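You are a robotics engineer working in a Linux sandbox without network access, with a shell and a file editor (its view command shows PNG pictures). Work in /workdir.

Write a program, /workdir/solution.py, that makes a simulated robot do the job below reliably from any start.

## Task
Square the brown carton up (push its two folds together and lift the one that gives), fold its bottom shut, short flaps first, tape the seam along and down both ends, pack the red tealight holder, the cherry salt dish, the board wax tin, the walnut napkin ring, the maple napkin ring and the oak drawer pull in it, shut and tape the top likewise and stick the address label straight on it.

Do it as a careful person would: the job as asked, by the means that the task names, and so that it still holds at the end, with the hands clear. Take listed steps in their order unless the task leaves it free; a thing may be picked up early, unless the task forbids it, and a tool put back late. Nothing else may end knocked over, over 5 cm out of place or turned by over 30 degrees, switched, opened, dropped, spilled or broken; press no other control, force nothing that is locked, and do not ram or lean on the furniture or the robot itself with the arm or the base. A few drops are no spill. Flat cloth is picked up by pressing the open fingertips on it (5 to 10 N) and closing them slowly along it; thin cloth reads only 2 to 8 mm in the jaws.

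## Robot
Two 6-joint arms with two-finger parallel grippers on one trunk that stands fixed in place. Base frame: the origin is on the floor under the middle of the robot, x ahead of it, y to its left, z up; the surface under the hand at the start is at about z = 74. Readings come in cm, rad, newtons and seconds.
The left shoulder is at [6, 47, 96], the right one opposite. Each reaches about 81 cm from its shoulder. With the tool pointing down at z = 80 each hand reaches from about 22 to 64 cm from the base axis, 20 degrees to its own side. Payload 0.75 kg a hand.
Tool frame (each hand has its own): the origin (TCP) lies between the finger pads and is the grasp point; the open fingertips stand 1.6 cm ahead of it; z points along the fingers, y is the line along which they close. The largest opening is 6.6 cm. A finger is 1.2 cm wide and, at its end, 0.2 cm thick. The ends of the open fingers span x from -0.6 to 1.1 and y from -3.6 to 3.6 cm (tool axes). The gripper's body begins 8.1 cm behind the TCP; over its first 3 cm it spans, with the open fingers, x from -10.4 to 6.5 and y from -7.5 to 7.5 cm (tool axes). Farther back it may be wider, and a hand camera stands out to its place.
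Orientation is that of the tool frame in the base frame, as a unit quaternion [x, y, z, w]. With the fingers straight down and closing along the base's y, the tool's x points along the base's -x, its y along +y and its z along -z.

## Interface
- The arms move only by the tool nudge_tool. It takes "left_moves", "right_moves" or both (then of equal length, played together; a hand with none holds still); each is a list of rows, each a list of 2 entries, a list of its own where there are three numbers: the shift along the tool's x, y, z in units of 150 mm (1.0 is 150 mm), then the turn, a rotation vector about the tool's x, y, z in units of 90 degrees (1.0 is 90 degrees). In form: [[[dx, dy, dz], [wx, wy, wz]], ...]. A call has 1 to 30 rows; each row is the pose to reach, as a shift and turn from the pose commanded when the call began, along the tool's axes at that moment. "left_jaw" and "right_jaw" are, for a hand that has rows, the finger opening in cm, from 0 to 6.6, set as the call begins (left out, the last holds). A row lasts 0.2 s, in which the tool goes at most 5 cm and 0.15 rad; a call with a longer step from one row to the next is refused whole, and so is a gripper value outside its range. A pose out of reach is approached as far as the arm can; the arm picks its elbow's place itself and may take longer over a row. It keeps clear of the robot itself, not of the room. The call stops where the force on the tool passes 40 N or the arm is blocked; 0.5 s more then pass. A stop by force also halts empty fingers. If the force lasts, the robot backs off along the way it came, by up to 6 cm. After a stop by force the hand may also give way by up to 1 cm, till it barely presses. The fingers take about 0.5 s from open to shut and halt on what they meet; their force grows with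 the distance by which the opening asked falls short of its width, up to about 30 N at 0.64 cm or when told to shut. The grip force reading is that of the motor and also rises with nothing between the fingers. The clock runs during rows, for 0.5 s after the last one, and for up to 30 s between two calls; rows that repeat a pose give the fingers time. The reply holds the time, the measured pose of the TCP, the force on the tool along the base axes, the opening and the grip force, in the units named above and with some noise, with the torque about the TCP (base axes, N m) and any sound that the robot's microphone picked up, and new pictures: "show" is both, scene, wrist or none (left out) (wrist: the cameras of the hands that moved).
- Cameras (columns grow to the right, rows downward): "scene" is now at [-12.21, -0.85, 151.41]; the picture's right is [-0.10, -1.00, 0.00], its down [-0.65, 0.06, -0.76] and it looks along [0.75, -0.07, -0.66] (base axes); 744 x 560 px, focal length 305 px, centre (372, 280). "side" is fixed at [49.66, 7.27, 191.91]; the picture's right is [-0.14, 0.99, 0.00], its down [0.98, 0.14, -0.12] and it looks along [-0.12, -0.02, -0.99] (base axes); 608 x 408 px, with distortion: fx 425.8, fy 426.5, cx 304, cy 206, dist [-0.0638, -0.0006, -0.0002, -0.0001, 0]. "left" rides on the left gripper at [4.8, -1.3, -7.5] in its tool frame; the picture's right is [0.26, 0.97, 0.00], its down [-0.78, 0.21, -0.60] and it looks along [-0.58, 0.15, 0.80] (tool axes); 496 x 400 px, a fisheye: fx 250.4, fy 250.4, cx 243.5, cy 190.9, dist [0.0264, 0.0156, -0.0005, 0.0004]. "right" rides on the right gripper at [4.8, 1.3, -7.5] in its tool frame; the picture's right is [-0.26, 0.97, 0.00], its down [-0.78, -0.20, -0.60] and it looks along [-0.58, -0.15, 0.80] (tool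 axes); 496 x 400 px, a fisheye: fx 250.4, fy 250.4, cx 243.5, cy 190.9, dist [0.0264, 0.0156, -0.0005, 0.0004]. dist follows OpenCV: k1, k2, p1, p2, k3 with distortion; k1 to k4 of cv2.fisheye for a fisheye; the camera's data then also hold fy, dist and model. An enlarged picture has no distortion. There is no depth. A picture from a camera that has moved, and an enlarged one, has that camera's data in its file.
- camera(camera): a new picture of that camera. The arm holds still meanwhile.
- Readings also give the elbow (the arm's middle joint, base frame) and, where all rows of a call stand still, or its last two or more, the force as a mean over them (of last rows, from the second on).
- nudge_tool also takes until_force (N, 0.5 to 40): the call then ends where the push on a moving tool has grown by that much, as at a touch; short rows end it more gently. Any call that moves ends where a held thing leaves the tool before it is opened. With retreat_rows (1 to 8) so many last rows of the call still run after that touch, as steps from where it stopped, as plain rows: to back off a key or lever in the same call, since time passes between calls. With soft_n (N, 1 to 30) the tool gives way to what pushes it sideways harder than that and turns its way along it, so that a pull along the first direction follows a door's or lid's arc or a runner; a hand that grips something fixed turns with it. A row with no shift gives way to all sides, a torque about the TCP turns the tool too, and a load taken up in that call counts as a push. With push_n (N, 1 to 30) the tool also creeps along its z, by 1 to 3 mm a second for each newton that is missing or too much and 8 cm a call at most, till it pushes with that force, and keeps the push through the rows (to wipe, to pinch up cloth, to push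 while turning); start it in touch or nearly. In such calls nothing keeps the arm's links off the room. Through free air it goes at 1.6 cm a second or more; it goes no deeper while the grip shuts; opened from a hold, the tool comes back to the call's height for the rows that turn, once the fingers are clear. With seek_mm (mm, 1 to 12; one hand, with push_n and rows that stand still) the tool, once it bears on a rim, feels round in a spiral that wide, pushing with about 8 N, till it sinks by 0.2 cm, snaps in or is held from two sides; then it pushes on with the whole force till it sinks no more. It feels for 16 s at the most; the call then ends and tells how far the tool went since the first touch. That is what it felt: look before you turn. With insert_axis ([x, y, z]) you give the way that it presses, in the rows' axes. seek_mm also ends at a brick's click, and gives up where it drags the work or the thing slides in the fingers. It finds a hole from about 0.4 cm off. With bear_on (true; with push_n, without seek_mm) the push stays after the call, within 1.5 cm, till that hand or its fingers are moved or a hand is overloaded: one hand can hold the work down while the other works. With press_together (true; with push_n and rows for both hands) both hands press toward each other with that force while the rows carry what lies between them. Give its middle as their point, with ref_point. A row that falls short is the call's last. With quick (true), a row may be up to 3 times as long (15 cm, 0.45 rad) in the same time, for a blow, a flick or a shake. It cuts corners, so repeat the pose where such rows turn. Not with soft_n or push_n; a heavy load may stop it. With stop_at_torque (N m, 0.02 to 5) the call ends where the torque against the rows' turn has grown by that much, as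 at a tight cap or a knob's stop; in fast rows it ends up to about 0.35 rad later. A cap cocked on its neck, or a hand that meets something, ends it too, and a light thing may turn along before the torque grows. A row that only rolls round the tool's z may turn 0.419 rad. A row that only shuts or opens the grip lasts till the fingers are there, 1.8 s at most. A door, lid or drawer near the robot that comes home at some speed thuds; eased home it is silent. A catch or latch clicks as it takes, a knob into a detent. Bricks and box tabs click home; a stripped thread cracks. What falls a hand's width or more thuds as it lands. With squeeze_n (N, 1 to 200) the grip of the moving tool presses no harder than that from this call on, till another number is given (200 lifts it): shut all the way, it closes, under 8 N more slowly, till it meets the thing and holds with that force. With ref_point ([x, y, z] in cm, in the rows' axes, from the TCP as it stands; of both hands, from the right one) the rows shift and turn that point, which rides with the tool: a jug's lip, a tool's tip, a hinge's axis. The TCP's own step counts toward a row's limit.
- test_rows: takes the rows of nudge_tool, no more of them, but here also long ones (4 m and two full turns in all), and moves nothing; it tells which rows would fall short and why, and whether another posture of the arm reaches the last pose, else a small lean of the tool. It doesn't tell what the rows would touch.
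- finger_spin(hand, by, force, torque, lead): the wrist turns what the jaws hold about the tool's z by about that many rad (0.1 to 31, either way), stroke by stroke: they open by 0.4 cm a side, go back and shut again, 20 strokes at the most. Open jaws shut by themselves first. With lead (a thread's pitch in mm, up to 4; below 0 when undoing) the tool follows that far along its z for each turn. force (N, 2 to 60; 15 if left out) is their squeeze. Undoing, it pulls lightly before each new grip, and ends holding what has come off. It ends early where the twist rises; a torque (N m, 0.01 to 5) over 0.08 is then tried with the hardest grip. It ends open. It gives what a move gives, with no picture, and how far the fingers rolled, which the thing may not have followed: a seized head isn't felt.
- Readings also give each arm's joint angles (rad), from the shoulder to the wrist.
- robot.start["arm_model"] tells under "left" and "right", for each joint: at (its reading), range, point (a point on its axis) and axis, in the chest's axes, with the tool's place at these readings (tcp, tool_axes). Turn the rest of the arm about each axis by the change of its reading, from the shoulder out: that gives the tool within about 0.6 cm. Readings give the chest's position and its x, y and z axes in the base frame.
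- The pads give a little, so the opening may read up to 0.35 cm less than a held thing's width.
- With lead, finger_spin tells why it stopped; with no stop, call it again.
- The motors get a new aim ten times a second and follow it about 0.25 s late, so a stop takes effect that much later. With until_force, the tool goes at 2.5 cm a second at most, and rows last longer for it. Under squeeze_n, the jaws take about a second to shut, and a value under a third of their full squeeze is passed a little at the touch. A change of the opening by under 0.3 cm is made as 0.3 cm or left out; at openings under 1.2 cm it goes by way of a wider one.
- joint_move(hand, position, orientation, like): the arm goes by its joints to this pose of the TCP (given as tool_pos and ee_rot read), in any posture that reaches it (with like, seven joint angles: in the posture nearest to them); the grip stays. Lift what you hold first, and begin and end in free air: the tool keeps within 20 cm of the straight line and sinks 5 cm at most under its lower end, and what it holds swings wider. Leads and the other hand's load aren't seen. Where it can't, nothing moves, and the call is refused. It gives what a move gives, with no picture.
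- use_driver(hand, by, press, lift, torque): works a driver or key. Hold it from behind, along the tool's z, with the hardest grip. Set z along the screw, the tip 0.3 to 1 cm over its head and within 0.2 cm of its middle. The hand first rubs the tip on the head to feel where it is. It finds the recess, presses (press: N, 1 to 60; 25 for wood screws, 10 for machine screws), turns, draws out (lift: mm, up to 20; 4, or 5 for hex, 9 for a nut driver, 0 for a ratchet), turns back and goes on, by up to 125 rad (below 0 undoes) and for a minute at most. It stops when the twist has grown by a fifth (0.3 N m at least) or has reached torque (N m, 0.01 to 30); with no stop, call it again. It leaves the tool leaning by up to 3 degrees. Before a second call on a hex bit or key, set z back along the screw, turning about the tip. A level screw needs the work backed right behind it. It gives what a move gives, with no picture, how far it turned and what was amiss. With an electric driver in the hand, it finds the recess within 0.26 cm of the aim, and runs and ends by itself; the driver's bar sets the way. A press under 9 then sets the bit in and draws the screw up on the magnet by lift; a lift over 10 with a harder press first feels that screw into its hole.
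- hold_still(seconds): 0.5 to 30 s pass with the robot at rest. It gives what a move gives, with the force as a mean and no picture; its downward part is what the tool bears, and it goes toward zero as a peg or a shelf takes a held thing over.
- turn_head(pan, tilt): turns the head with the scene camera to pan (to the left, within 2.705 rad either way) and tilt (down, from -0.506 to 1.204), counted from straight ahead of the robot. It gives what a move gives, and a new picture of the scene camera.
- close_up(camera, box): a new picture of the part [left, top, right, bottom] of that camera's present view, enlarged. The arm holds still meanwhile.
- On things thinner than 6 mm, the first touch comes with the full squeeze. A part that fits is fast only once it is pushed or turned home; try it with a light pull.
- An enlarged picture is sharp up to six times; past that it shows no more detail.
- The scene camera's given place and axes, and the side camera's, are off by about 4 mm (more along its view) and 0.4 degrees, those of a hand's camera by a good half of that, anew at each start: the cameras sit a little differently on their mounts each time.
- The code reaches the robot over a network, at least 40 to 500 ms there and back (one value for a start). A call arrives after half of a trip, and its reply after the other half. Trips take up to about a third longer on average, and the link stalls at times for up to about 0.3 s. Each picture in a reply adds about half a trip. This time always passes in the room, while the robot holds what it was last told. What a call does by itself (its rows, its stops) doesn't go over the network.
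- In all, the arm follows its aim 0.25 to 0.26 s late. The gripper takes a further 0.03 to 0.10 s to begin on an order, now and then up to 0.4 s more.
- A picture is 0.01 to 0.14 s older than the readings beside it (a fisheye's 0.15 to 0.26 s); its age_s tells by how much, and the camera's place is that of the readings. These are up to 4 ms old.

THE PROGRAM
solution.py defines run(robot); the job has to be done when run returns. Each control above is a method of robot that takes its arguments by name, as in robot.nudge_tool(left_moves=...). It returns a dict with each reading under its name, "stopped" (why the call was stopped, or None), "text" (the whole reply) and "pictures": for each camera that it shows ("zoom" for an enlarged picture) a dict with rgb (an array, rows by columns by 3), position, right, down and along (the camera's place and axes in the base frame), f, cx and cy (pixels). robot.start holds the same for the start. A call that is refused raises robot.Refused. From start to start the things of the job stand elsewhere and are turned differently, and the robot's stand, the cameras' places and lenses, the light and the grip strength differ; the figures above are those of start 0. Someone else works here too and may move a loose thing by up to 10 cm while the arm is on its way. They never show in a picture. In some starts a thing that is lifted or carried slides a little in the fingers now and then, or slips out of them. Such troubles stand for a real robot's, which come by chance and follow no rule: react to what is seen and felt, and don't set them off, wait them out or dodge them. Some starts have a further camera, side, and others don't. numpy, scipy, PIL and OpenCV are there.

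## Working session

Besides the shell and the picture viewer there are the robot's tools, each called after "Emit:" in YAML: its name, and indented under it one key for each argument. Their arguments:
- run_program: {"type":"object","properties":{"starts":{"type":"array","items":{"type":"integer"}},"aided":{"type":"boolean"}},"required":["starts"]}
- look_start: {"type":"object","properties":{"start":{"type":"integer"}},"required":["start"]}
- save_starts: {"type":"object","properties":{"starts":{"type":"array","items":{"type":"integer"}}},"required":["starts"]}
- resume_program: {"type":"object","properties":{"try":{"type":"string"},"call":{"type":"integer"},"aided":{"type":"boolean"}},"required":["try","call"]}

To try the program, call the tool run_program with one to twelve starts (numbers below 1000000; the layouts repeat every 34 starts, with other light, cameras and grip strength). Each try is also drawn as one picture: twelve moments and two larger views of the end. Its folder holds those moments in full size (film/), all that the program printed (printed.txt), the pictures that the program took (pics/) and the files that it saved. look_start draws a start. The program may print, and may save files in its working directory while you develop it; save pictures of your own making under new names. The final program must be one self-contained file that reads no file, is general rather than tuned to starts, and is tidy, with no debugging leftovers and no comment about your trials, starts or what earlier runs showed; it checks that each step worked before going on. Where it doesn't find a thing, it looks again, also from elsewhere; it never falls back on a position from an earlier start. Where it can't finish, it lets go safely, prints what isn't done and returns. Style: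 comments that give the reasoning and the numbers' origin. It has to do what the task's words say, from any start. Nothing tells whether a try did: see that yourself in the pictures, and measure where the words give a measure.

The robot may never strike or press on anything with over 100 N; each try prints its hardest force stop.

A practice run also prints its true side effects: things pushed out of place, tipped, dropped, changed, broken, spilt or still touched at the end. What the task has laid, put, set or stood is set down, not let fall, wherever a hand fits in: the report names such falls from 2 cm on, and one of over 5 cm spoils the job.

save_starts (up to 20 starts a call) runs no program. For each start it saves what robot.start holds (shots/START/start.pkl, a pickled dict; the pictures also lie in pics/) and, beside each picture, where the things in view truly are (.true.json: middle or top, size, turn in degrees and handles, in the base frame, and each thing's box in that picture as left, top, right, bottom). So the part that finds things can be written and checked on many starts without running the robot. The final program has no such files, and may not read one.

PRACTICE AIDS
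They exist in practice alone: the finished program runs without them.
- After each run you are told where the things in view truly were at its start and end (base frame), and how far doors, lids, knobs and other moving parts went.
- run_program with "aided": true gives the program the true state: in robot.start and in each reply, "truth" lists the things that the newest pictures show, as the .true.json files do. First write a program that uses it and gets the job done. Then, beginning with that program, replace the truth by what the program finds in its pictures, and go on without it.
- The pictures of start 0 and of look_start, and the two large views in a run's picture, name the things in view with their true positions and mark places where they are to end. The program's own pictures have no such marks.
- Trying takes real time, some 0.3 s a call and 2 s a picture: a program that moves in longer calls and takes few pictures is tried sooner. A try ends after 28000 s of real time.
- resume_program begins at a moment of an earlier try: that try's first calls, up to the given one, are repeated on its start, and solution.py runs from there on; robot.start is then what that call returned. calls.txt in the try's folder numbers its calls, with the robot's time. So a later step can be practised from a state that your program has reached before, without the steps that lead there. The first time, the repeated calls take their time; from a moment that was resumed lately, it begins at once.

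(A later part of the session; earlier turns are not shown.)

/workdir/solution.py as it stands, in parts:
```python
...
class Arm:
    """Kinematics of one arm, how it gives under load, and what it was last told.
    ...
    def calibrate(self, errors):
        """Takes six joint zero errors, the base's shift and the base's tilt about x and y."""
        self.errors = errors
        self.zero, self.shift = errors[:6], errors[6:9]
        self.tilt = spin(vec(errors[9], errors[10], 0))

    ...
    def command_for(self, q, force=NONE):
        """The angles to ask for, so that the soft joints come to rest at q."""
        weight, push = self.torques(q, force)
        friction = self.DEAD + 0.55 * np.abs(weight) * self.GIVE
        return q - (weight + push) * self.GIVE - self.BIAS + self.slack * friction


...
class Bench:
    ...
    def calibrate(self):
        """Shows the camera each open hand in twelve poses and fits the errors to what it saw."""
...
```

```bash
cd /workdir; sed -n 1,420p dev/p/a_core.py
```

```text
"""Makes up a folding carton with two arms: square, shut, tape, pack, shut, tape, label.

Lengths are in cm, forces in N, and angles in degrees unless a name says otherwise. A pose is
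(position, rotation matrix) of a TCP in the base frame. A third entry, where there is one, is the
force that the work is expected to put on the tool there.
"""
import itertools
from contextlib import suppress
from functools import partial

import cv2
import numpy as np
from scipy import ndimage
from scipy.optimize import least_squares
from scipy.spatial.transform import Rotation

X, Y, Z = np.eye(3)
NONE = np.zeros(3)
rad, deg = np.radians, np.degrees
TABLE = 74.0  # height of the work top, from the task's words; the fingertips check it by touch
DECK_FRONT, DECK_TOP = 18.0, 83.0  # the robot's own deck, on which the arms stand


class Trouble(Exception):
    """A step did not come out as it should."""


class Halted(Trouble):
    """The robot cut a move short, or would have had to."""


# ---------------------------------------------------------------------------------------------
# Geometry
# ---------------------------------------------------------------------------------------------

def vec(*values):
    return np.array(values, float)


def unit(v):
    return np.asarray(v, float) / np.linalg.norm(v)


def spin(rotation_vector):
    return Rotation.from_rotvec(rotation_vector).as_matrix()


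def spin_of(R):
    return Rotation.from_matrix(R).as_rotvec()


def turn(axis, angle):
    return spin(unit(axis) * rad(angle))


def heading(angle):
    """The level unit vector at this angle from the base's x."""
    return vec(np.cos(rad(angle)), np.sin(rad(angle)), 0)


def azimuth(v):
    return float(deg(np.arctan2(v[1], v[0])))


def level(v):
    return vec(v[0], v[1], 0)


def left_of(v):
    return vec(-v[1], v[0], 0)


def wrap(angle, period=360):
    return (angle + period / 2) % period - period / 2


def frame_zx(z, x):
    """Tool axes with the fingers along z and the tool's x as near to x as may be."""
    z = unit(z)
    x = unit(x - z * (x @ z))
    return np.column_stack([x, np.cross(z, x), z])


def frame_zy(z, y):
    return frame_zx(z, np.cross(y, z))


def leaning(*leans):
    """Direction of fingers that point down while the wrist leans by (way, angle) pairs."""
    return -unit(Z + sum(np.tan(rad(angle)) * way for way, angle in leans))


DOWN = frame_zy(-Z, Y)
TIP = vec(0, 0, 1.6)  # the fingertips in the tool frame


def tip_at(point, R, force=NONE):
    """The pose that puts the fingertips at a point."""
    return point - R @ TIP, R, force


# ---------------------------------------------------------------------------------------------
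# The arms
# ---------------------------------------------------------------------------------------------

def about_y(a):
    return np.array([[np.cos(a), 0, np.sin(a)], [0, 1, 0], [-np.sin(a), 0, np.cos(a)]])


def about_z(a):
    return np.array([[np.cos(a), -np.sin(a), 0], [np.sin(a), np.cos(a), 0], [0, 0, 1]])


class Arm:
    """Kinematics of one arm, how it gives under load, and what it was last told.

    Joint angles are in rad, without the third entry of the readings, which never moves. "Read"
    poses are those of the robot's interface, "true" ones have the calibration applied.
    """

    # Links and joint ranges as in robot.start["arm_model"]; the upper arm is cranked by BEND.
    UPPER, FORE, HAND, BEND = 30.59, 30.0, 20.0, 0.1974
    REACH = 60.0  # from the shoulder to the wrist, with the elbow still bent by 16 degrees
    LOW = vec(-3.054, -1.815, 0.035, -3.054, -1.8326, -3.054)
    HIGH = vec(3.054, 1.2217, 3.107, 3.054, 2.199, 3.054)
    # The servos of this arm type: give per N m, dead band of their friction and standing bias.
    # Friction grows by 0.55 of the give that the weight causes. The last joint's give includes
    # that of the fingers.
    GIVE = rad([0.5, 0.14, 0.14, 1.0, 0.4, 4.0])
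    DEAD = rad([0.1, 0.23, 0.2, 0.18, 0.22, 0.17])
    BIAS = rad([0, 0.2, -0.14, 0, 0, -0.1])

    def __init__(self, name, side):
        self.name, self.side = name, side
        self.shoulder = vec(6, 47 * side, 96)
        self.calibrate(np.zeros(11))
        self.load = []        # (force, point in the tool frame) of what the hand carries
        self.push_at = TIP    # where the expected force of a pose acts
        self.aim = None       # true pose aimed at, with its expected force
        self.sent = None      # read pose last commanded: the rows of the next call start from it
        self.q = None         # joint angles of the aim
        self.jaw = None       # opening last asked for
        self.slack = np.zeros(6)  # -1..1: on which side of its dead band each joint stands

    def calibrate(self, errors):
        """Takes six joint zero errors, the base's shift and the base's tilt about x and y."""
        self.errors = errors
        self.zero, self.shift = errors[:6], errors[6:9]
        self.tilt = spin(vec(errors[9], errors[10], 0))

    def chain(self, q):
        """Read TCP, tool axes, elbow, wrist and the joints' axes at these angles."""
        waist = about_z(-self.side * q[0])
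        elbow = self.shoulder + waist @ about_y(q[1] + self.BEND)[:, 2] * self.UPPER
        fore = waist @ about_y(q[1] + q[2])
        wrist = elbow + fore[:, 2] * self.FORE
        rolled = fore @ about_z(-self.side * q[3])
        R = rolled @ about_y(q[4]) @ about_z(-self.side * q[5])
        axes = [-self.side * Z, waist[:, 1], waist[:, 1], -self.side * fore[:, 2], rolled[:, 1],
                -self.side * R[:, 2]]
        return wrist + R[:, 2] * self.HAND, R, elbow, wrist, axes

    def true_pose(self, q):
        p, R = self.chain(q + self.zero)[:2]
        return self.shoulder + self.shift + self.tilt @ (p - self.shoulder), self.tilt @ R

    def postures(self, p, R):
        """The joint angles within range that give a true pose: the wrist flipped or not."""
        R = self.tilt.T @ R
        w = self.tilt.T @ (p - self.shift - self.shoulder) - R[:, 2] * self.HAND
        cosine = (w @ w - self.UPPER ** 2 - self.FORE ** 2) / (2 * self.UPPER * self.FORE)
        if abs(cosine) > 1:
            return []
        bend = np.arccos(cosine)
        lean = np.arctan2(np.hypot(w[0], w[1]), w[2]) - np.arctan2(
            self.FORE * np.sin(bend), self.UPPER + self.FORE * cosine)
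        waist = np.arctan2(w[1], w[0])
        M = (about_z(waist) @ about_y(lean + bend)).T @ R
        found = []
        for s in (1, -1):
            q = vec(-self.side * waist, lean - self.BEND, bend + self.BEND,
                    -self.side * np.arctan2(s * M[1, 2], s * M[0, 2]),
                    s * np.arccos(np.clip(M[2, 2], -1, 1)),
                    -self.side * np.arctan2(s * M[2, 1], -s * M[2, 0]))
            q = wrap(q - self.zero, 2 * np.pi)
            if np.all(q >= self.LOW) and np.all(q <= self.HIGH):
                found.append(q)
        return found

    def posture(self, p, R, like=None, bend=0):
        """Of those, the one with the wrist bent down (1) or up (-1), else the nearest to some angles."""
        like = self.q if like is None else like
        found = self.postures(p, R)
        if not found:
            raise Halted(f"the {self.name} hand can't reach {np.round(p)}")
        return min(found, key=lambda q: (q[4] * bend < 0, np.abs(q - like).sum()))

    def within_reach(self, pose):
        """The pose, leant toward the shoulder about its point of work if the wrist is too far out."""
        p, R = pose[:2]
        pivot = p + R @ self.push_at
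        wrist, shoulder = p - R[:, 2] * self.HAND - pivot, self.shoulder + self.shift - pivot
        # Low down, the shoulder's stop leaves less reach: the elbow has to bend to get there.
        below = np.arccos(unit(wrist - shoulder)[2]) - (self.HIGH[1] + self.BEND + self.zero[1] - 0.02)
        reach = min(self.REACH, (self.UPPER + self.FORE) * np.cos(max(below, 0)))
        a, b = np.linalg.norm(wrist), np.linalg.norm(shoulder)
        angles = np.arccos(np.clip([wrist @ shoulder / (a * b),
                                    (a * a + b * b - reach ** 2) / (2 * a * b)], -1, 1))
        if angles[0] <= angles[1]:
            return pose
        lean = turn(np.cross(wrist, shoulder), min(deg(angles[0] - angles[1]), 35))
        return (pivot + lean @ (p - pivot), lean @ R) + tuple(pose[2:])

    def ease(self, *poses):
        """Degrees from the nearest joint stop, or from a straight elbow or wrist, along poses."""
        way = []
        for pose in poses:
            found = [q for q in self.postures(*pose[:2]) if q[4] > 0]
            if not found or (way and np.abs(found[0] - way[-1]).max() > 1.5):  # a wrist would flip
                return -90
            way += found
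        q = np.array(way)
        return deg(min((q - self.LOW).min(), (self.HIGH - q).min(), q[:, 2].min() - self.BEND,
                       np.abs(q[:, 4]).min() - 0.1))

    def torques(self, q, force=NONE):
        """Joint torques in N m: from the weights (link masses in kg), and from a force."""
        p, R, elbow, wrist, axes = self.chain(q)
        hubs = [self.shoulder, self.shoulder, elbow, wrist, wrist, wrist]
        links = [(0.8, 0.3 * self.shoulder + 0.7 * elbow, 1), (0.75, (elbow + wrist) / 2, 2),
                 (0.12, wrist + 3 * R[:, 2], 4), (0.75, wrist + R @ vec(-1, 0, 10), 5)]
        weights = [(-9.81 * mass * Z, at, last) for mass, at, last in links]
        weights += [(weight, p + R @ at, 5) for weight, at in self.load]

        def total(forces):
            F, at, last = (np.array(column) for column in zip(*forces))
            moments = np.cross(at[None] - np.array(hubs)[:, None], F[None])
            borne = last[None] >= np.arange(6)[:, None]
            return np.einsum('jki,ji,jk->j', moments, np.array(axes), borne) / 100

        return total(weights), total([(force, p + R @ self.push_at, 5)])

    def command_for(self, q, force=NONE):
        """The angles to ask for, so that the soft joints come to rest at q."""
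        weight, push = self.torques(q, force)
        friction = self.DEAD + 0.55 * np.abs(weight) * self.GIVE
        return q - (weight + push) * self.GIVE - self.BIAS + self.slack * friction


class Body:
    """The robot, moved in true coordinates and with the give of its joints allowed for."""

    ROW_SHIFT, ROW_TURN, ROWS = 4.9, 0.148, 30  # just inside the limits of nudge_tool

    def __init__(self, robot):
        self.robot = robot
        self.reading = self.start = robot.start
        self.left, self.right = Arm('left', 1), Arm('right', -1)
        self.arms = (self.left, self.right)
        self.heard = []
        for arm in self.arms:
            arm.q = self.angles(arm)
            arm.aim = self.pose(arm) + (NONE,)
            arm.sent = arm.chain(arm.q)[:2]

    def call(self, control, **arguments):
        try:
            reply = getattr(self.robot, control)(**arguments)
        except self.robot.Refused as refusal:
            raise Halted(f'{control} was refused: {refusal}') from refusal
        if 'left_tool_pos' in reply:
            self.reading = reply
        for line in reply['text'].splitlines():
            if line.startswith('heard'):
                self.heard += [word.strip() for word in line[6:].split(',')]
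        return reply

    def angles(self, arm):
        return np.delete(np.array(self.reading[arm.name + '_joint angles'], float), 2)

    def joints(self, arm):
        """The angles, and what the finer reading of the position adds to them."""
        q = self.angles(arm)
        return q, np.array(self.reading[arm.name + '_tool_pos']) - arm.chain(q)[0]

    def pose(self, arm):
        """True pose now."""
        q, fine = self.joints(arm)
        p, R = arm.true_pose(q)
        return p + fine, R

    def tip(self, arm):
        p, R = self.pose(arm)
        return p + R @ TIP

    def lag(self, arm):
        """How far the hand stands from its aim: what it touches shows in this."""
        return self.pose(arm)[0] - arm.aim[0]

    def opening(self, arm):
        return self.reading[arm.name + '_gripper_width']

    def wait(self, seconds):
        self.call('hold_still', seconds=seconds)

    def anchor(self, arm):
        """Sends the hand to its aim again by an absolute move; the rows of later calls build on it."""
        asked = arm.command_for(arm.q)
        p, R = arm.chain(asked)[:2]
        reply = self.call('joint_move', hand=arm.name, position=p.tolist(),
                          orientation=Rotation.from_matrix(R).as_quat().tolist(),
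                          like=np.insert(asked, 2, 0).tolist())
        arm.sent = p, R
        if reply['stopped']:
            self.halt(reply['stopped'])

    @staticmethod
    def arc(arm, pose, bend=1):
        """A way to a pose that is even in the joints, so that it may change the wrist's bend."""
        goal = arm.posture(*arm.within_reach(pose)[:2], bend=bend)
        return list(np.linspace(arm.q, goal, int(np.abs(goal - arm.q).max() / 0.11) + 2)[1:])

    def move(self, left=None, right=None, step=4.0, twist=0.12, hold=0, **options):
        """Takes one hand or both through poses or joint angles, by step cm and twist rad to a row."""
        ways = {arm: [way] if isinstance(way, tuple) else list(way)
                for arm, way in zip(self.arms, (left, right)) if way is not None}
        rows = self.plan(ways, step, twist)
        rows += rows[-1:] * hold
        for first in range(0, len(rows), self.ROWS):
            batch = rows[first:first + self.ROWS]
            for arm in ways:
                p0, R0 = arm.sent
                arm.jaw = options.get(arm.name + '_jaw', arm.jaw)
                options[arm.name + '_moves'] = [
                    [(R0.T @ (p - p0) / 15).tolist(), (spin_of(R0.T @ R) / (np.pi / 2)).tolist()]
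                    for p, R in (row[arm][0] for row in batch)]
            reply = self.call('nudge_tool', **options)
            for arm in ways:
                arm.sent, arm.aim, arm.q, arm.slack = batch[-1][arm]
            if reply['stopped']:
                self.halt(reply['stopped'])
            if 'out of reach' in reply['text']:
                self.halt('a hand fell short of its way')
        if any(np.abs(self.angles(arm) - arm.q).max() > 1.5 for arm in ways):
            self.halt('a wrist has flipped')

    def plan(self, ways, step, twist):
        """Rows as {arm: (read pose to ask for, aim, its angles, slack)}."""
        def between(a, b, share):
            pose = (a[0] + (b[0] - a[0]) * share, a[1] @ spin(spin_of(a[1].T @ b[1]) * share))
            return pose + tuple(f + (g - f) * share for f, g in zip(a[2:], b[2:]))

        def parts(pairs, shift, angle):
            need = [1e-6]
            for a, b in pairs:
                need += [np.linalg.norm(b[0] - a[0]) / shift,
                         np.linalg.norm(spin_of(a[1].T @ b[1])) / angle]
                # The softest way to push gives 1 cm for about 4 N.
                need += [np.linalg.norm(g - f) / 4 / shift for f, g in zip(a[2:], b[2:])]
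            return int(np.ceil(max(need) - 1e-7))

        last = {arm: (arm.sent, arm.aim, arm.q, arm.slack) for arm in ways}
        before = {arm: arm.slack for arm in ways}
        rows = []
        try:
            for index in range(max(map(len, ways.values()))):
                legs, jointed = {}, {}
                for arm, way in ways.items():
                    goal = way[min(index, len(way) - 1)]
                    if not isinstance(goal, tuple):
                        jointed[arm], goal = (last[arm][2], goal), arm.true_pose(goal)
                    legs[arm] = (last[arm][1], (goal + (NONE,))[:3])
                count = parts(legs.values(), step, twist)
                for i in range(1, count + 1):
                    new = {}
                    for arm, (a, b) in legs.items():
                        was = last[arm][2]
                        if arm in jointed:
                            q = np.average(jointed[arm], axis=0, weights=(count - i, i))
                            aim = arm.true_pose(q) + (NONE,)
                        else:
                            aim = arm.within_reach(between(a, b, i / count))
                            q = arm.posture(*aim[:2], like=was)
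                        if np.abs(q - was).max() > 0.9:
                            raise Halted(f'the {arm.name} wrist would flip near {np.round(aim[0])}')
                        # A joint crosses its dead band once it has turned back by about 0.1 deg.
                        arm.slack = np.clip(arm.slack + (q - was) / rad(0.08), -1, 1)
                        new[arm] = (arm.chain(arm.command_for(q, aim[2]))[:2], aim, q, arm.slack)
                    fine = parts([(last[arm][0], new[arm][0]) for arm in ways],
                                 self.ROW_SHIFT, self.ROW_TURN)
                    rows += [{arm: (between(last[arm][0], new[arm][0], j / fine),) + new[arm][1:]
                              for arm in ways} for j in range(1, fine + 1)]
                    last = new
        finally:
            for arm in ways:
                arm.slack = before[arm]
        return rows

    def shift(self, arm, by, **options):
        self.move(**{arm.name: (arm.aim[0] + by, arm.aim[1])}, **options)

    def go(self, arm, way, **options):
        self.move(**{arm.name: way}, **options)

    def jaws(self, arm, width, rows=4, **options):
        self.move(**{arm.name: arm.aim, arm.name + '_jaw': width}, hold=rows - 1, **options)

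    def halt(self, reason):
        """After a stop the robot's aims are no longer ours: start afresh from where it stands."""
        for arm in self.arms:
            arm.q = self.angles(arm)
            arm.aim = self.pose(arm) + (NONE,)
            arm.sent = arm.chain(arm.q)[:2]
        raise Halted(reason)
```

```bash
cd /workdir; cat > /tmp/h1.py <<'E'
import pickle,sys,numpy as np
sys.path.insert(0,'/workdir')
import solution as S
np.set_printoptions(precision=2,suppress=True,linewidth=200)
def load(f):
    o=[];h=open(f,'rb')
    while True:
        try:o.append(pickle.load(h))
        except EOFError:return o
for run,n in (('092_start30',129),('091_start30',129),('092_start26',134),('087_start26',134),('092_start22',136),('092_start9',121)):
    m=[x for x in load(f'runs/{run}/moves.pkl') if x['n']==n][0]
    a=S.Arm('left',1);a.calibrate(m['zero']['left'])
    sent,aim,q,sl=m['rows'][-1]['left'];a.slack=sl
    r=m['reading'];qm=np.delete(np.array(r['left_joint angles']),2)
    print(run,'aim',aim[0],'z',aim[1][:,2],'y',aim[1][:,1],'F',aim[2]);print('  q',np.degrees(q),'asked-q',np.degrees(a.command_for(q,aim[2])-q),'meas-q',np.degrees(qm-q),'slack',sl,'F',r['left_force'],r['left_moment'])
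E
python3 /tmp/h1.py
```

```text
092_start30 aim [37.06 -0.73 93.96] z [ 0.12 -0.09 -0.99] y [ 0.58  0.82 -0.  ] F [ 0.  0. 15.]
  q [56.87 41.13 50.3  -1.   82.31 21.07] asked-q [ 0.1  -0.93  0.78 -0.13 -0.17  0.27] meas-q [ 0.14 -1.14  0.58 -0.09 -0.32 -0.04] slack [ 1.   -0.71  1.   -0.71 -1.    1.  ] F [1.5, -2.6, 8.7] [0.14, 0.09, -0.01]
091_start30 aim [37.51  2.59 93.96] z [ 0.12 -0.09 -0.99] y [ 0.63  0.78 -0.  ] F [ 0.  0. 15.]
  q [54.3  34.26 62.51 -0.18 76.62 14.69] asked-q [ 0.1   0.63  0.78 -0.2  -0.17  0.27] meas-q [ 0.02  0.06  0.   -0.22 -0.13 -0.08] slack [ 1.  1.  1. -1. -1.  1.] F [2.2, -1.7, 16.2] [0.14, 0.09, -0.05]
092_start26 aim [37.58 -1.02 93.96] z [ 0.12 -0.08 -0.99] y [ 0.55  0.83 -0.  ] F [ 0.  0. 15.]
  q [58.09 44.03 45.47 -4.29 84.34 22.26] asked-q [ 0.04 -1.22  0.78  0.17 -0.17  0.28] meas-q [-0.11 -0.94  0.94 -0.01 -0.63  0.14] slack [ 0.38 -1.    1.    0.05 -1.    1.  ] F [2.4, -3.9, 8.6] [0.05, 0.08, 0.0]
087_start26 aim [37.63  2.12 93.96] z [ 0.13 -0.07 -0.99] y [0.5  0.87 0.  ] F [ 0.  0. 15.]
  q [56.37 36.64 58.83 -4.65 78.48 24.97] asked-q [ 0.08  0.64  0.78 -0.06 -0.18  0.28] meas-q [ 0.12 -0.25  0.36 -0.28 -0.27  0.36] slack [ 0.84  1.    1.   -1.   -1.    1.  ] F [0.7, -1.4, 17.7] [0.42, -0.02, 0.05]
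092_start22 aim [34.89 -0.85 93.96] z [ 0.12 -0.08 -0.99] y [ 0.54  0.84 -0.  ] F [ 0.  0. 15.]
  q [59.84 36.89 57.19 -0.84 75.78 25.29] asked-q [ 0.1   0.67  0.81 -0.2  -0.12  0.26] meas-q [ 0.04 -0.16  0.51 -0.13 -0.38  0.03] slack [ 1.  1.  1. -1. -1.  1.] F [-0.6, 2.1, 15.4] [0.08, 0.03, 0.0]
092_start9 aim [32.02  1.08 93.96] z [ 0.13 -0.07 -0.99] y [ 0.49  0.87 -0.  ] F [ 0.  0. 15.]
  q [62.31 30.75 68.83 -5.12 73.   32.33] asked-q [ 0.1   0.63  0.78 -0.07 -0.15  0.27] meas-q [-0.03 -0.04  0.1  -0.27 -0.18 -0.01] slack [ 1.  1.  1. -1. -1.  1.] F [-0.4, 0.0, 13.8] [-0.16, 0.06, -0.02]
```

```bash
cd /workdir; sed -n 1,290p dev/p/d_bench.py; cat dev/p/f_turn.py
```

```text
# ---------------------------------------------------------------------------------------------
# The bench: what stands where, and how the arms and the camera really sit
# ---------------------------------------------------------------------------------------------

def hand_points(opening):
    """Points on the outside of a gripper, in its tool frame."""
    points = [(x, side * (opening / 2 + y), z) for side in (1, -1)
              for z, xs, y in ((1.6, (-0.2, 0.9), 0.15), (-1.4, (-1.3, 1.5), 1.5),
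                               (-3.2, (-2.1, 2.1), 2.4), (-5, (-2.9, 2.9), 2.8)) for x in xs]
    for xs, ys, zs in (((-3, 3), np.linspace(-7.6, 7.6, 7), (-7.5, -10)),       # the fingers' rail
                       ((4.3, 6.3), (-2.3, 0, 2.3), (-7.3, -9.5)),              # the hand camera
                       ((-6, -9, -11.5), (-2.3, 2.3), (-8.3, -12.5)),           # a block opposite it
                       ((-3.5, 0, 3.5), (-3.5, 0, 3.5), (-14, -17, -20))):      # the wrist
        points += itertools.product(xs, ys, zs)
    return np.array(points, float)


def swept(poses, opening):
    """The same points for a hand in some poses."""
    return np.concatenate([pose[0] + hand_points(opening) @ pose[1].T for pose in poses])


def read_pose(reading, arm):
    return (vec(*reading[arm.name + '_tool_pos']),
            Rotation.from_quat(reading[arm.name + '_ee_rot']).as_matrix())


def park(arm):
    """Where a hand waits, out of the camera's view of the table."""
    return vec(25, 44 * arm.side, 104), DOWN


class Bench:
    """Knows the table's things and keeps the calibration."""

    # Fingertip x, y (toward the hand's own side) and z, the wrist's lean along x and along that y,
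    # and the hand's yaw. Chosen so that the camera sees both tips and each joint's error shows.
    SHOWS = [(24, 37, 88, 15, -20, 20), (33, 29, 87, 25, 25, 0), (42, 38, 87, 30, 25, 0),
             (45, 38, 87, -15, 15, 60), (30, 23, 87, -5, 35, 20), (24, 28, 102, -10, 20, 40),
             (25, 23, 102, 15, 5, 60), (29, 9, 96, 25, 25, 20), (45, 4, 88, -5, 0, 0),
             (27, 1, 88, 15, 35, 10), (29, -14, 88, 15, 30, 10), (27, -10, 102, 15, 30, -10)]
    # How large the errors are expected to be, after the robot's description: see Arm.calibrate
    # and View.remount for their order.
    ARM_ERRORS = np.r_[rad([1, 0.7, 0.7, 3, 3, 3]), 0.8, 0.8, 0.4, rad([0.3, 0.3])]
    ERRORS = np.r_[ARM_ERRORS, ARM_ERRORS, 0.4, 0.4, 0.6, rad([0.4, 0.4, 0.4])]

    def __init__(self, body):
        self.body = body
        self.errors = np.zeros(28)  # in units of ERRORS
        self.shots, self.touches = [], []
        self.whole = None
        self.goods = make_goods()  # those that are still to be packed
        self.board, self.gun, self.label = make_board(), make_gun(), make_label()
        self.carton, self.surveyed = None, False
        self.front = self.back = None  # x of the table's front edge and of the standing card

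    # ----- looking -----

    def prepare(self):
        self.anchor()
        self.whole = self.body.call('turn_head', pan=0, tilt=0.8)['pictures']['scene']
        self.calibrate()
        self.survey()

    def close_up(self, camera, size, pixels, spare):
        low, high = pixels.min(axis=0), pixels.max(axis=0)
        part = size * np.clip(np.max((high - low + 2 * spare) / size), 1 / 6, 0.99)
        corner = np.clip((low + high - part) / 2, 0, size - 1 - part)
        box = [int(v) for v in np.r_[corner, corner + part]]
        return self.body.call('close_up', camera=camera, box=box)['pictures']['zoom']

    def view(self, points, margin=0):
        """A close-up by the scene camera that shows the points with a margin in cm."""
        points = np.reshape(points, (-1, 3))
        mount = (self.errors * self.ERRORS)[22:]
        whole = View(self.whole, mount)
        spare = margin * whole.scale(points.mean(axis=0))
        return View(self.close_up('scene', whole.size, whole.project(points), spare), mount)

    def hand_view(self, arm, points, margin=0):
        """Likewise by a hand's camera, a fisheye: its pixels grow with the angle from its axis."""
        start, (p, R) = self.body.start, self.body.pose(arm)
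        whole = View(start['pictures'][arm.name]).carried(read_pose(start, arm), (p, R))
        local = (np.reshape(points, (-1, 3)) - whole.position) @ whole.axes.T
        aside = np.linalg.norm(local[:, :2], axis=1, keepdims=True)
        pixels = whole.centre + whole.f * np.arctan2(aside, local[:, 2:]) * local[:, :2] / aside
        spare = margin * whole.f / np.linalg.norm(local.mean(axis=0))
        picture = self.close_up(arm.name, whole.size, pixels, spare)
        return View(picture).carried(read_pose(self.body.reading, arm), (p, R))

    def edges(self, points, margin=0):
        return Edges(self.view(points, margin))

    def retire(self, *arms):
        self.body.move(**{arm.name: self.body.arc(arm, park(arm)) for arm in arms or self.body.arms},
                       step=4.8, twist=0.14)

    def anchor(self):
        self.retire()
        for arm in self.body.arms:
            self.body.anchor(arm)

    def let_go(self, arm):
        """What a hand still carries is set down before the fingers open."""
        body = self.body
        if arm.jaw == 0 and body.opening(arm) > 0.15:
            if arm.load:
                with suppress(Halted):
                    body.shift(arm, (TABLE + 2 - arm.aim[0][2]) * Z, step=1, until_force=12)
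            body.jaws(arm, min(body.opening(arm) + 2.5, 6.6))
        arm.load, arm.push_at = [], TIP

    def draw_back(self):
        """After a failed step: each hand lets go, backs off along its fingers, rises and is parked."""
        for arm in self.body.arms:
            self.let_go(arm)
            p, R = arm.aim[:2]
            p = p - 3 * R[:, 2]
            if p[2] < 98:
                with suppress(Halted):
                    self.body.go(arm, [(p, R), (vec(*p[:2], 98), R)], step=1.5)
        self.anchor()

    def regain(self):
        """Makes ready for another attempt at a step."""
        self.draw_back()
        if self.surveyed:
            self.see_carton(reach=4, others=self.carton.variants(), arm=self.body.left)

    def looks(self, points, reach, arm=None):
        """Pictures and how far to search them: near the points, then as far off as someone may
        have moved a thing. With a free hand, then also with that hand aside and by its camera.
        """
        for reach in (reach, 12.0):
            yield self.edges(points, reach), reach
        if arm:
            self.retire(arm)
            yield self.edges(points, 26), 26.0
            middle = np.reshape(points, (-1, 3)).mean(axis=0)
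            outward = unit(level(middle - arm.shoulder))
            pose = level(middle) - 16 * outward + 100 * Z, frame_zx(-Z, -outward)
            self.body.go(arm, self.body.arc(arm, pose), step=4.8, twist=0.14, hold=2,
                         **{arm.name + '_jaw': 6.6})
            edges = Edges(self.hand_view(arm, points, 12))
            self.retire(arm)
            yield edges, 12.0

    def spot(self, thing):
        """Finds a thing again. The hand on its side of the table has to be free."""
        arm = self.body.left if thing.place[1] > 0 else self.body.right
        for edges, reach in self.looks(thing.points(), 3.0, arm):
            place, merit = thing.find(edges, thing.place, (reach, reach))
            log('  spot', thing.name, reach, place.round(1), f'{merit:.2f}')
            if merit > 0.4:
                thing.place = place
                return
        raise Trouble(f"the {thing.name} can't be seen")

    def spot_ware(self, ware):
        """Likewise for a ware, which stands lower if it is no longer on the board."""
        def on_board():
            return self.board.distance(placed(NONE, *ware.place)) <= 0

        self.spot(ware)
        if on_board() != (ware.foot > 0):
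            self.spot(self.board)
            ware.foot = BOARD * on_board()
            self.spot(ware)

    def see_carton(self, shape=(), reach=2.0, others=(), arm=None, hidden=0.0):
        """Finds the carton again, or one of some other guesses, and fits the named state entries.

        Hidden is the share of its edges that can't be expected to show.
        """
        for edges, reach in self.looks(self.carton.panels(), reach, arm):
            turns = range(-8, 9, 4) if reach < 12 else range(-45, 46, 5)
            found = [guess.located(edges, (reach, reach), turns) for guess in (self.carton, *others)]
            if shape:
                found = [guess.refined(edges, [0, 1, 2, *shape], [0.4, 0.4, 1] + [4] * len(shape))
                         for guess in found]
            carton = max(found, key=lambda guess: guess.fit)
            log_seen(carton)
            if carton.fit + hidden > (0.36 if carton.flaps.max() > 45 else 0.46):  # open flaps show best
                self.carton = carton
                return edges
        raise Trouble("the carton isn't where or how it should be")

    def survey(self):
        """Finds everything on the table; the hands are out of the way."""
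        edges = self.edges([(21, 0, TABLE), (78, 0, TABLE), (45, -66, TABLE), (45, 60, TABLE)])
        self.front, self.back = self.table_front(edges), self.card_front(edges.view)
        for thing, near, reach in ((self.board, (50, 30), (22, 28)), (self.gun, (48, -25), (20, 25)),
                                   (self.label, (52, -45), (22, 22))):
            thing.place = thing.find(edges, vec(*near), reach)[0]
            self.spot(thing)
        edges = self.edges(self.board.at(self.board.spots), 6)
        for ware in self.goods:
            ware.place, merit = ware.find(edges, self.board.place[:2], (16, 16))
            if merit < 0.5:
                self.spot_ware(ware)
        edges = self.edges(block((22, -36, TABLE), (66, 36, TABLE)))
        self.carton = Carton([44, 0, 0] + FLAT).located(edges, (16, 22), range(-180, 180, 3))
        self.see_carton(arm=self.body.left)
        self.surveyed = True

    @staticmethod
    def table_front(edges):
        """The farthest long edge across the view; the deck hides the table nearer than x = 22."""
        shifts = np.arange(22, 34, 0.25)[:, None] * X
        scores = np.max([edges.sweep(line(vec(-lean, -40, TABLE), vec(lean, 40, TABLE)), shifts, 1)
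                         for lean in np.arange(-2, 2.1, 0.25)], axis=0)
        return np.max(shifts[scores > 0.7, 0], initial=22.0)

    @staticmethod
    def card_front(view):
        """The nearest wide patch of white behind the carton: the foot of the instruction card."""
        xs, ys = np.arange(50, 76.0), np.arange(-30, 21.0)
        tints = sample(view.tints(), view.project(np.stack(np.meshgrid(xs, ys, TABLE), -1)[:, :, 0]))
        white = (np.linalg.norm(tints[..., :2] - (-0.17, 0.26), axis=-1) < 0.12) & (tints[..., 2] > -0.15)
        return np.min(xs[ndimage.binary_opening(white, np.ones((9, 2))).any(axis=0)], initial=76.0)

    def room(self, points, without=()):
        """The least distance from points (last but one axis) to what is not to be touched."""
        things = [self.board, self.gun, self.label] + self.goods
        gaps = [thing.distance(points) for thing in things if thing not in without]
        gaps.append(np.maximum(points[..., 0] - DECK_FRONT, points[..., 2] - DECK_TOP) - 1)
        card = self.back + 0.4 * (points[..., 2] - TABLE)  # it leans back, behind the carton
        gaps.append(card - points[..., 0] + 99 * (np.abs(points[..., 1] + 4) > 29))
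        gaps.append(points[..., 1] - self.label.place[1] + 15)  # a wall may stand right of the feeder
        return np.min(gaps, axis=(0, -1))

    # ----- calibrating -----

    def calibrate(self):
        """Shows the camera each open hand in twelve poses and fits the errors to what it saw."""
        body, self.shots = self.body, []
        for arm in body.arms:
            for x, y, z, ahead, aside, yaw in self.SHOWS:
                R = frame_zy(leaning((X, ahead), (arm.side * Y, aside)), heading(90 + arm.side * yaw))
                pose = tip_at(vec(x, arm.side * y, z), R)
                body.go(arm, body.arc(arm, pose), step=4.8, twist=0.14, hold=1,
                        **{arm.name + '_jaw': 6.6})
                view = self.view(pose[0], 8)
                self.shots.append(FingerShot(view, arm, *body.joints(arm)))
            self.retire(arm)
        for shot in self.shots:
            shot.search(2.8)  # the tips lie up to 2.5 cm from where they are read
        for noise in (15, 5):
            self.adjust(noise)
        for reach, noise in ((12, 3), (6, 1.5), (3, 1)):
            for shot in self.shots:
                shot.snap(reach)
            self.adjust(noise)
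        for arm in body.arms:
            misses = np.concatenate([shot.misses() for shot in self.shots if shot.arm is arm])
            if np.sum(np.abs(misses) < 1) < 200:  # of some 800 outline points
                raise Trouble(f'the {arm.name} fingers could not be made out')
        for shot in self.shots:
            shot.forget_picture()

    def adjust(self, noise=1.0):
        """Least squares over the finger outlines, the touches of the table and the priors."""
        def apply(errors):
            errors = errors * self.ERRORS
            self.body.left.calibrate(errors[:11])
            self.body.right.calibrate(errors[11:22])
            for shot in self.shots:
                shot.view.remount(errors[22:])

        def residuals(errors):
            apply(errors)
            misses = np.concatenate([shot.misses() for shot in self.shots]) / noise
            # Stray marks count little, and about nine neighbouring marks make one measurement.
            misses = np.sign(misses) * np.sqrt(2 * np.log1p(misses ** 2 / 2)) / 3
            heights = [lowest(*arm.true_pose(q)) + fine[2] - TABLE for arm, q, fine in self.touches]
            return np.r_[misses, np.divide(heights, 0.06), errors]

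        self.errors = least_squares(residuals, self.errors, max_nfev=25, ftol=1e-4).x
        apply(self.errors)
        for arm in self.body.arms:
            arm.aim = arm.true_pose(arm.q) + arm.aim[2:]


def lowest(p, R):
    """Height of the shut fingertips' lowest corner."""
    return (p + block((-0.16, -0.14, 1.6), (0.84, 0.14, 1.6)) @ R.T)[:, 2].min()


# ---------------------------------------------------------------------------------------------
# Turning the carton: first onto its top flaps, later over onto its taped bottom
# ---------------------------------------------------------------------------------------------

ON_FLAPS, UPRIGHT = HEIGHT / 2 + FLAP, HEIGHT / 2 + CARD / 2  # heights of the tube's middle


def flanks(middle, yaw, roll, tilt=0, gap=0, force=0, load=NONE):
    """Both hands against the long walls, tilted (alike, or each its own way) about their two tips.

    At roll 0 the tips are side by side, and the tilt raises the wrist.
    """
    e = heading(yaw)
    n = left_of(e)
    return [tip_at(middle + side * n * (WIDTH / 2 + CARD + gap),
                   turn(n, -roll) @ turn(e, side * angle) @ frame_zx(-side * n, -Z),
                   side * force * n + load) for side, angle in zip((1, -1), np.broadcast_to(tilt, 2))]


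class Turning(Step):
    SQUEEZE = 10  # lifts the carton by friction and doesn't dent it
    # Where the upright carton is held: so high and with the hands so tilted that they stay over the
    # deck and the neighbours, and still flat enough for the tips to grip.
    HIGH_UP, TILT = 9.2, 12

    def free_place(self, best_y, along=None, tilt=0, pull=0.15, drift=0):
        """Where the carton can stand: x, y, yaw. With along, the hands hold it that far from its middle.

        With the gun at an end wall, the right shoulder bears 10.5 of the 11.8 N m that stall it.
        That is near x = 36 with the seam at about -30 degrees, where both ends load it alike;
        farther out the carton has to stand more to the right. The pull says how much that counts,
        and the drift by how much the carton will turn before it is taped.
        """
        bench = self.bench
        spots = np.array(list(itertools.product(np.arange(35.5, 42), np.arange(-7.0, 7), [0])))
        points = rectangle(-11.4, 11.4, -8.4, 8.4, 0.5).mean(axis=1)[::2]
        if along is not None:
            points = np.concatenate([points] + [
                swept(flanks(vec(along, 0, self.HIGH_UP), 0, 0, tilt, gap), 4.5) for gap in (0, 2)])
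        beyond = spots[:, 0] - 36
        best_yaw = -30 - 0.4 * beyond + 0.3 * spots[:, 1] - drift
        options = []
        for yaw in range(-38, -11, 2):
            room = np.minimum(bench.room(placed(points, 0, 0, yaw) + spots[:, None]),
                              spots[:, 0] - bench.front - 6)
            off = np.abs(beyond) + np.abs(spots[:, 1] - best_y + 0.45 * beyond) + np.abs(yaw - best_yaw) / 2
            options += [(m, r, x, y, yaw) for m, r, (x, y, _) in zip(np.minimum(room, 1.5) - pull * off, room, spots)]
        for _, room, x, y, yaw in sorted(options, reverse=True):
            holding = flanks(vec(x, y, TABLE + self.HIGH_UP) + (along or 0) * heading(yaw), yaw, 0, tilt)
            if along is None or all(arm.postures(*pose[:2]) for arm, pose in zip(self.body.arms, holding)):
                log('free place', x, y, yaw, f'room {room:.1f}')
                return [x, y, yaw]
        raise Trouble('there is no place for the carton')

    def stand_on_top_flaps(self):
        """The left hand takes the lying carton by its uppermost bottom flap and hangs it upright."""
        body, left, lying = self.body, self.left, self.carton
        if lying.height:  # an earlier attempt has done it after all
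            return
        # Folding its flaps will turn the light carton to the left by a few degrees.
        standing = Carton(self.free_place(-2, drift=3) + [lying.corner] + [0] * 8, ON_FLAPS)
        along = HEIGHT / 2 + 5.2  # from the wall's middle to the grip, 3 cm in from the flap's edge
        grip = lying.panels()[2].mean(axis=0) - along * lying.n
        hang = standing.panels()[2].mean(axis=0) + along * Z
        # The hand comes from the left, where its arm is, and tilted, to keep its rail off the deck.
        flat = frame_zy(turn(Z, -30) @ lying.n, Z)
        R = turn(lying.e, -12) @ flat
        hung = (np.column_stack([standing.e, -Z, standing.n]) @
                np.column_stack([lying.e, lying.n, Z]).T @ flat)
        back = grip - 7 * R[:, 2]
        self.fly(left, (back + 14 * Z, R), left_jaw=5)
        body.go(left, [(back + 2 * Z, R), (back, R), (grip + 0.2 * Z, R)], step=2)
        body.jaws(left, 0, rows=5, squeeze_n=200)
        log_hand(self, 'gripped', left)
        if body.opening(left) < 0.15:
            body.jaws(left, 5)
            raise Trouble('the fingers missed the flap')
        left.load = [(-1.0 * Z, vec(0, 0, 9))]
        body.go(left, (grip + 14 * Z, R), step=1.5)
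        body.go(left, [(hang + 7 * Z, hung), (hang + 2 * Z, hung)], step=2, twist=0.1)
        left.load = []
        body.go(left, (hang - 0.2 * Z, hung, 1.5 * Z), step=0.6)
        log_hand(self, 'down', left)
        body.jaws(left, 4)
        clear = hang - 6 * hung[:, 2]
        body.go(left, [(clear, hung), (clear + 3 * Z + 10 * standing.n, hung)], step=2)
        self.bench.retire(left)
        self.bench.carton = standing
        self.bench.see_carton(shape=[3])

    def quarter_turn(self, grip, yaw, tilt, extent, goal, goal_yaw, goal_tilt):
        """Takes the carton between both hands, rolls it toward the robot and sets it down.

        The extent is how far the carton reaches from the grip: back, ahead and down. It stays
        just clear of the table all the way.
        """
        back, ahead, down = extent
        self.hands([flanks(grip, yaw, -90, tilt, gap) for gap in (2, 0)], step=1.2)
        self.hands([flanks(grip, yaw, -90, tilt, force=self.SQUEEZE)], hold=1)
        log_hand(self, 'squeezed', self.left, self.right)
        poses = []
        for share in np.linspace(0, 1, 10):
            roll = rad(90 * share)
            middle = level(grip + (goal - grip) * share) + (TABLE + 2 + back * np.sin(roll) + down * np.cos(roll)) * Z
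            poses.append(flanks(middle, yaw + (goal_yaw - yaw) * share, 90 * share - 90,
                                tilt * (1 - share) + goal_tilt * share ** 2, force=self.SQUEEZE))
        self.hands(poses, step=1.5, twist=0.09)
        self.hands([flanks(goal - 0.2 * Z, goal_yaw, 0, goal_tilt, force=self.SQUEEZE, load=Z)], step=0.6)
        log_hand(self, 'set down', self.left, self.right)
        self.hands([flanks(goal, goal_yaw, 0, goal_tilt, gap) for gap in (0, 2)], step=1)

    def turn_over(self):
        """Two quarter turns, with a rest on the end wall between them: the wrists can't roll more."""
        carton = self.carton
        if carton.height == UPRIGHT:
            return
        height, along = self.HIGH_UP, -2.5  # on its end, the carton is held well over its neighbours
        x, y, yaw = self.free_place(0, along, self.TILT, pull=0.02)
        half = LENGTH / 2 + CARD
        grip = carton.top - 4 * Z - along * carton.e
        for tilt in (vec(angle, 0) for angle in (0, -4, -8, -12)):  # brings the left wrist nearer
            above = flanks(grip + 9 * Z, carton.yaw, -90, tilt, 4)
            if self.left.ease(above[0], flanks(grip, carton.yaw, -90, tilt, 2)[0]) > 5:
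                break
        self.fly(self.right, (above[1][0] - 12 * carton.n + 4 * Z, above[1][1]), bend=-1)
        self.reach(above, left_jaw=4.5, right_jaw=4.5)
        rest_yaw = -15
        rest = vec(max(x - 3, self.bench.front + 6), (y + carton.centre[1]) / 2, TABLE + half - along)
        self.quarter_turn(grip, carton.yaw, tilt, (half - along, half + along, grip[2] - TABLE), rest, rest_yaw, 0)
        grip = rest + (height - 4) * heading(rest_yaw)
        self.hands([flanks(rest + 2.5 * Z, rest_yaw, 0, gap=2), flanks(grip + 2.5 * Z, rest_yaw, -90, gap=2)],
                   twist=0.14)
        goal = vec(x, y, TABLE + height) + along * heading(yaw)
        self.quarter_turn(grip, rest_yaw, 0, (height, 0, half - along), goal, yaw, self.TILT)
        self.bench.carton = Carton([x, y, yaw, 180 - carton.corner] + [0] * 4 + [90] * 4, UPRIGHT)
        self.hands([flanks(goal + 18 * Z, yaw, 0, 26, gap=5)], step=2.5)
        self.bench.retire()
        self.bench.see_carton(shape=[4, 5, 6, 7], reach=3, arm=self.left)

    def shunt(self):
        """Slides the upright carton by a long flap to where it can be both packed and taped."""
        body, left = self.body, self.left

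        def nipping(carton, up=0):  # 3 cm in from the flap's edge
            return tip_at(carton.top - 3 * carton.e + (WIDTH + CARD) / 2 * carton.n + (FLAP - 3 + up) * Z,
                          frame_zy(-Z, carton.n))

        place = self.free_place(0)
        for _ in range(3):
            here, there = self.carton, self.carton.changed([0, 1, 2], place)
            if np.abs(here.creases() - there.creases()).max() < 1:
                return
            self.fly(left, nipping(here, 9), left_jaw=5)
            body.go(left, nipping(here), step=1.5)
            body.jaws(left, 0, rows=5, squeeze_n=200)
            log_hand(self, 'nipped', left)
            body.go(left, nipping(there, 0.2), step=0.7, twist=0.03)
            log_hand(self, 'shunted', left)
            body.jaws(left, 5)
            self.rise(9, left)
            self.bench.retire(left)
            self.bench.carton = there
            self.bench.see_carton(shape=[4, 5, 6, 7], reach=3, arm=left)
```

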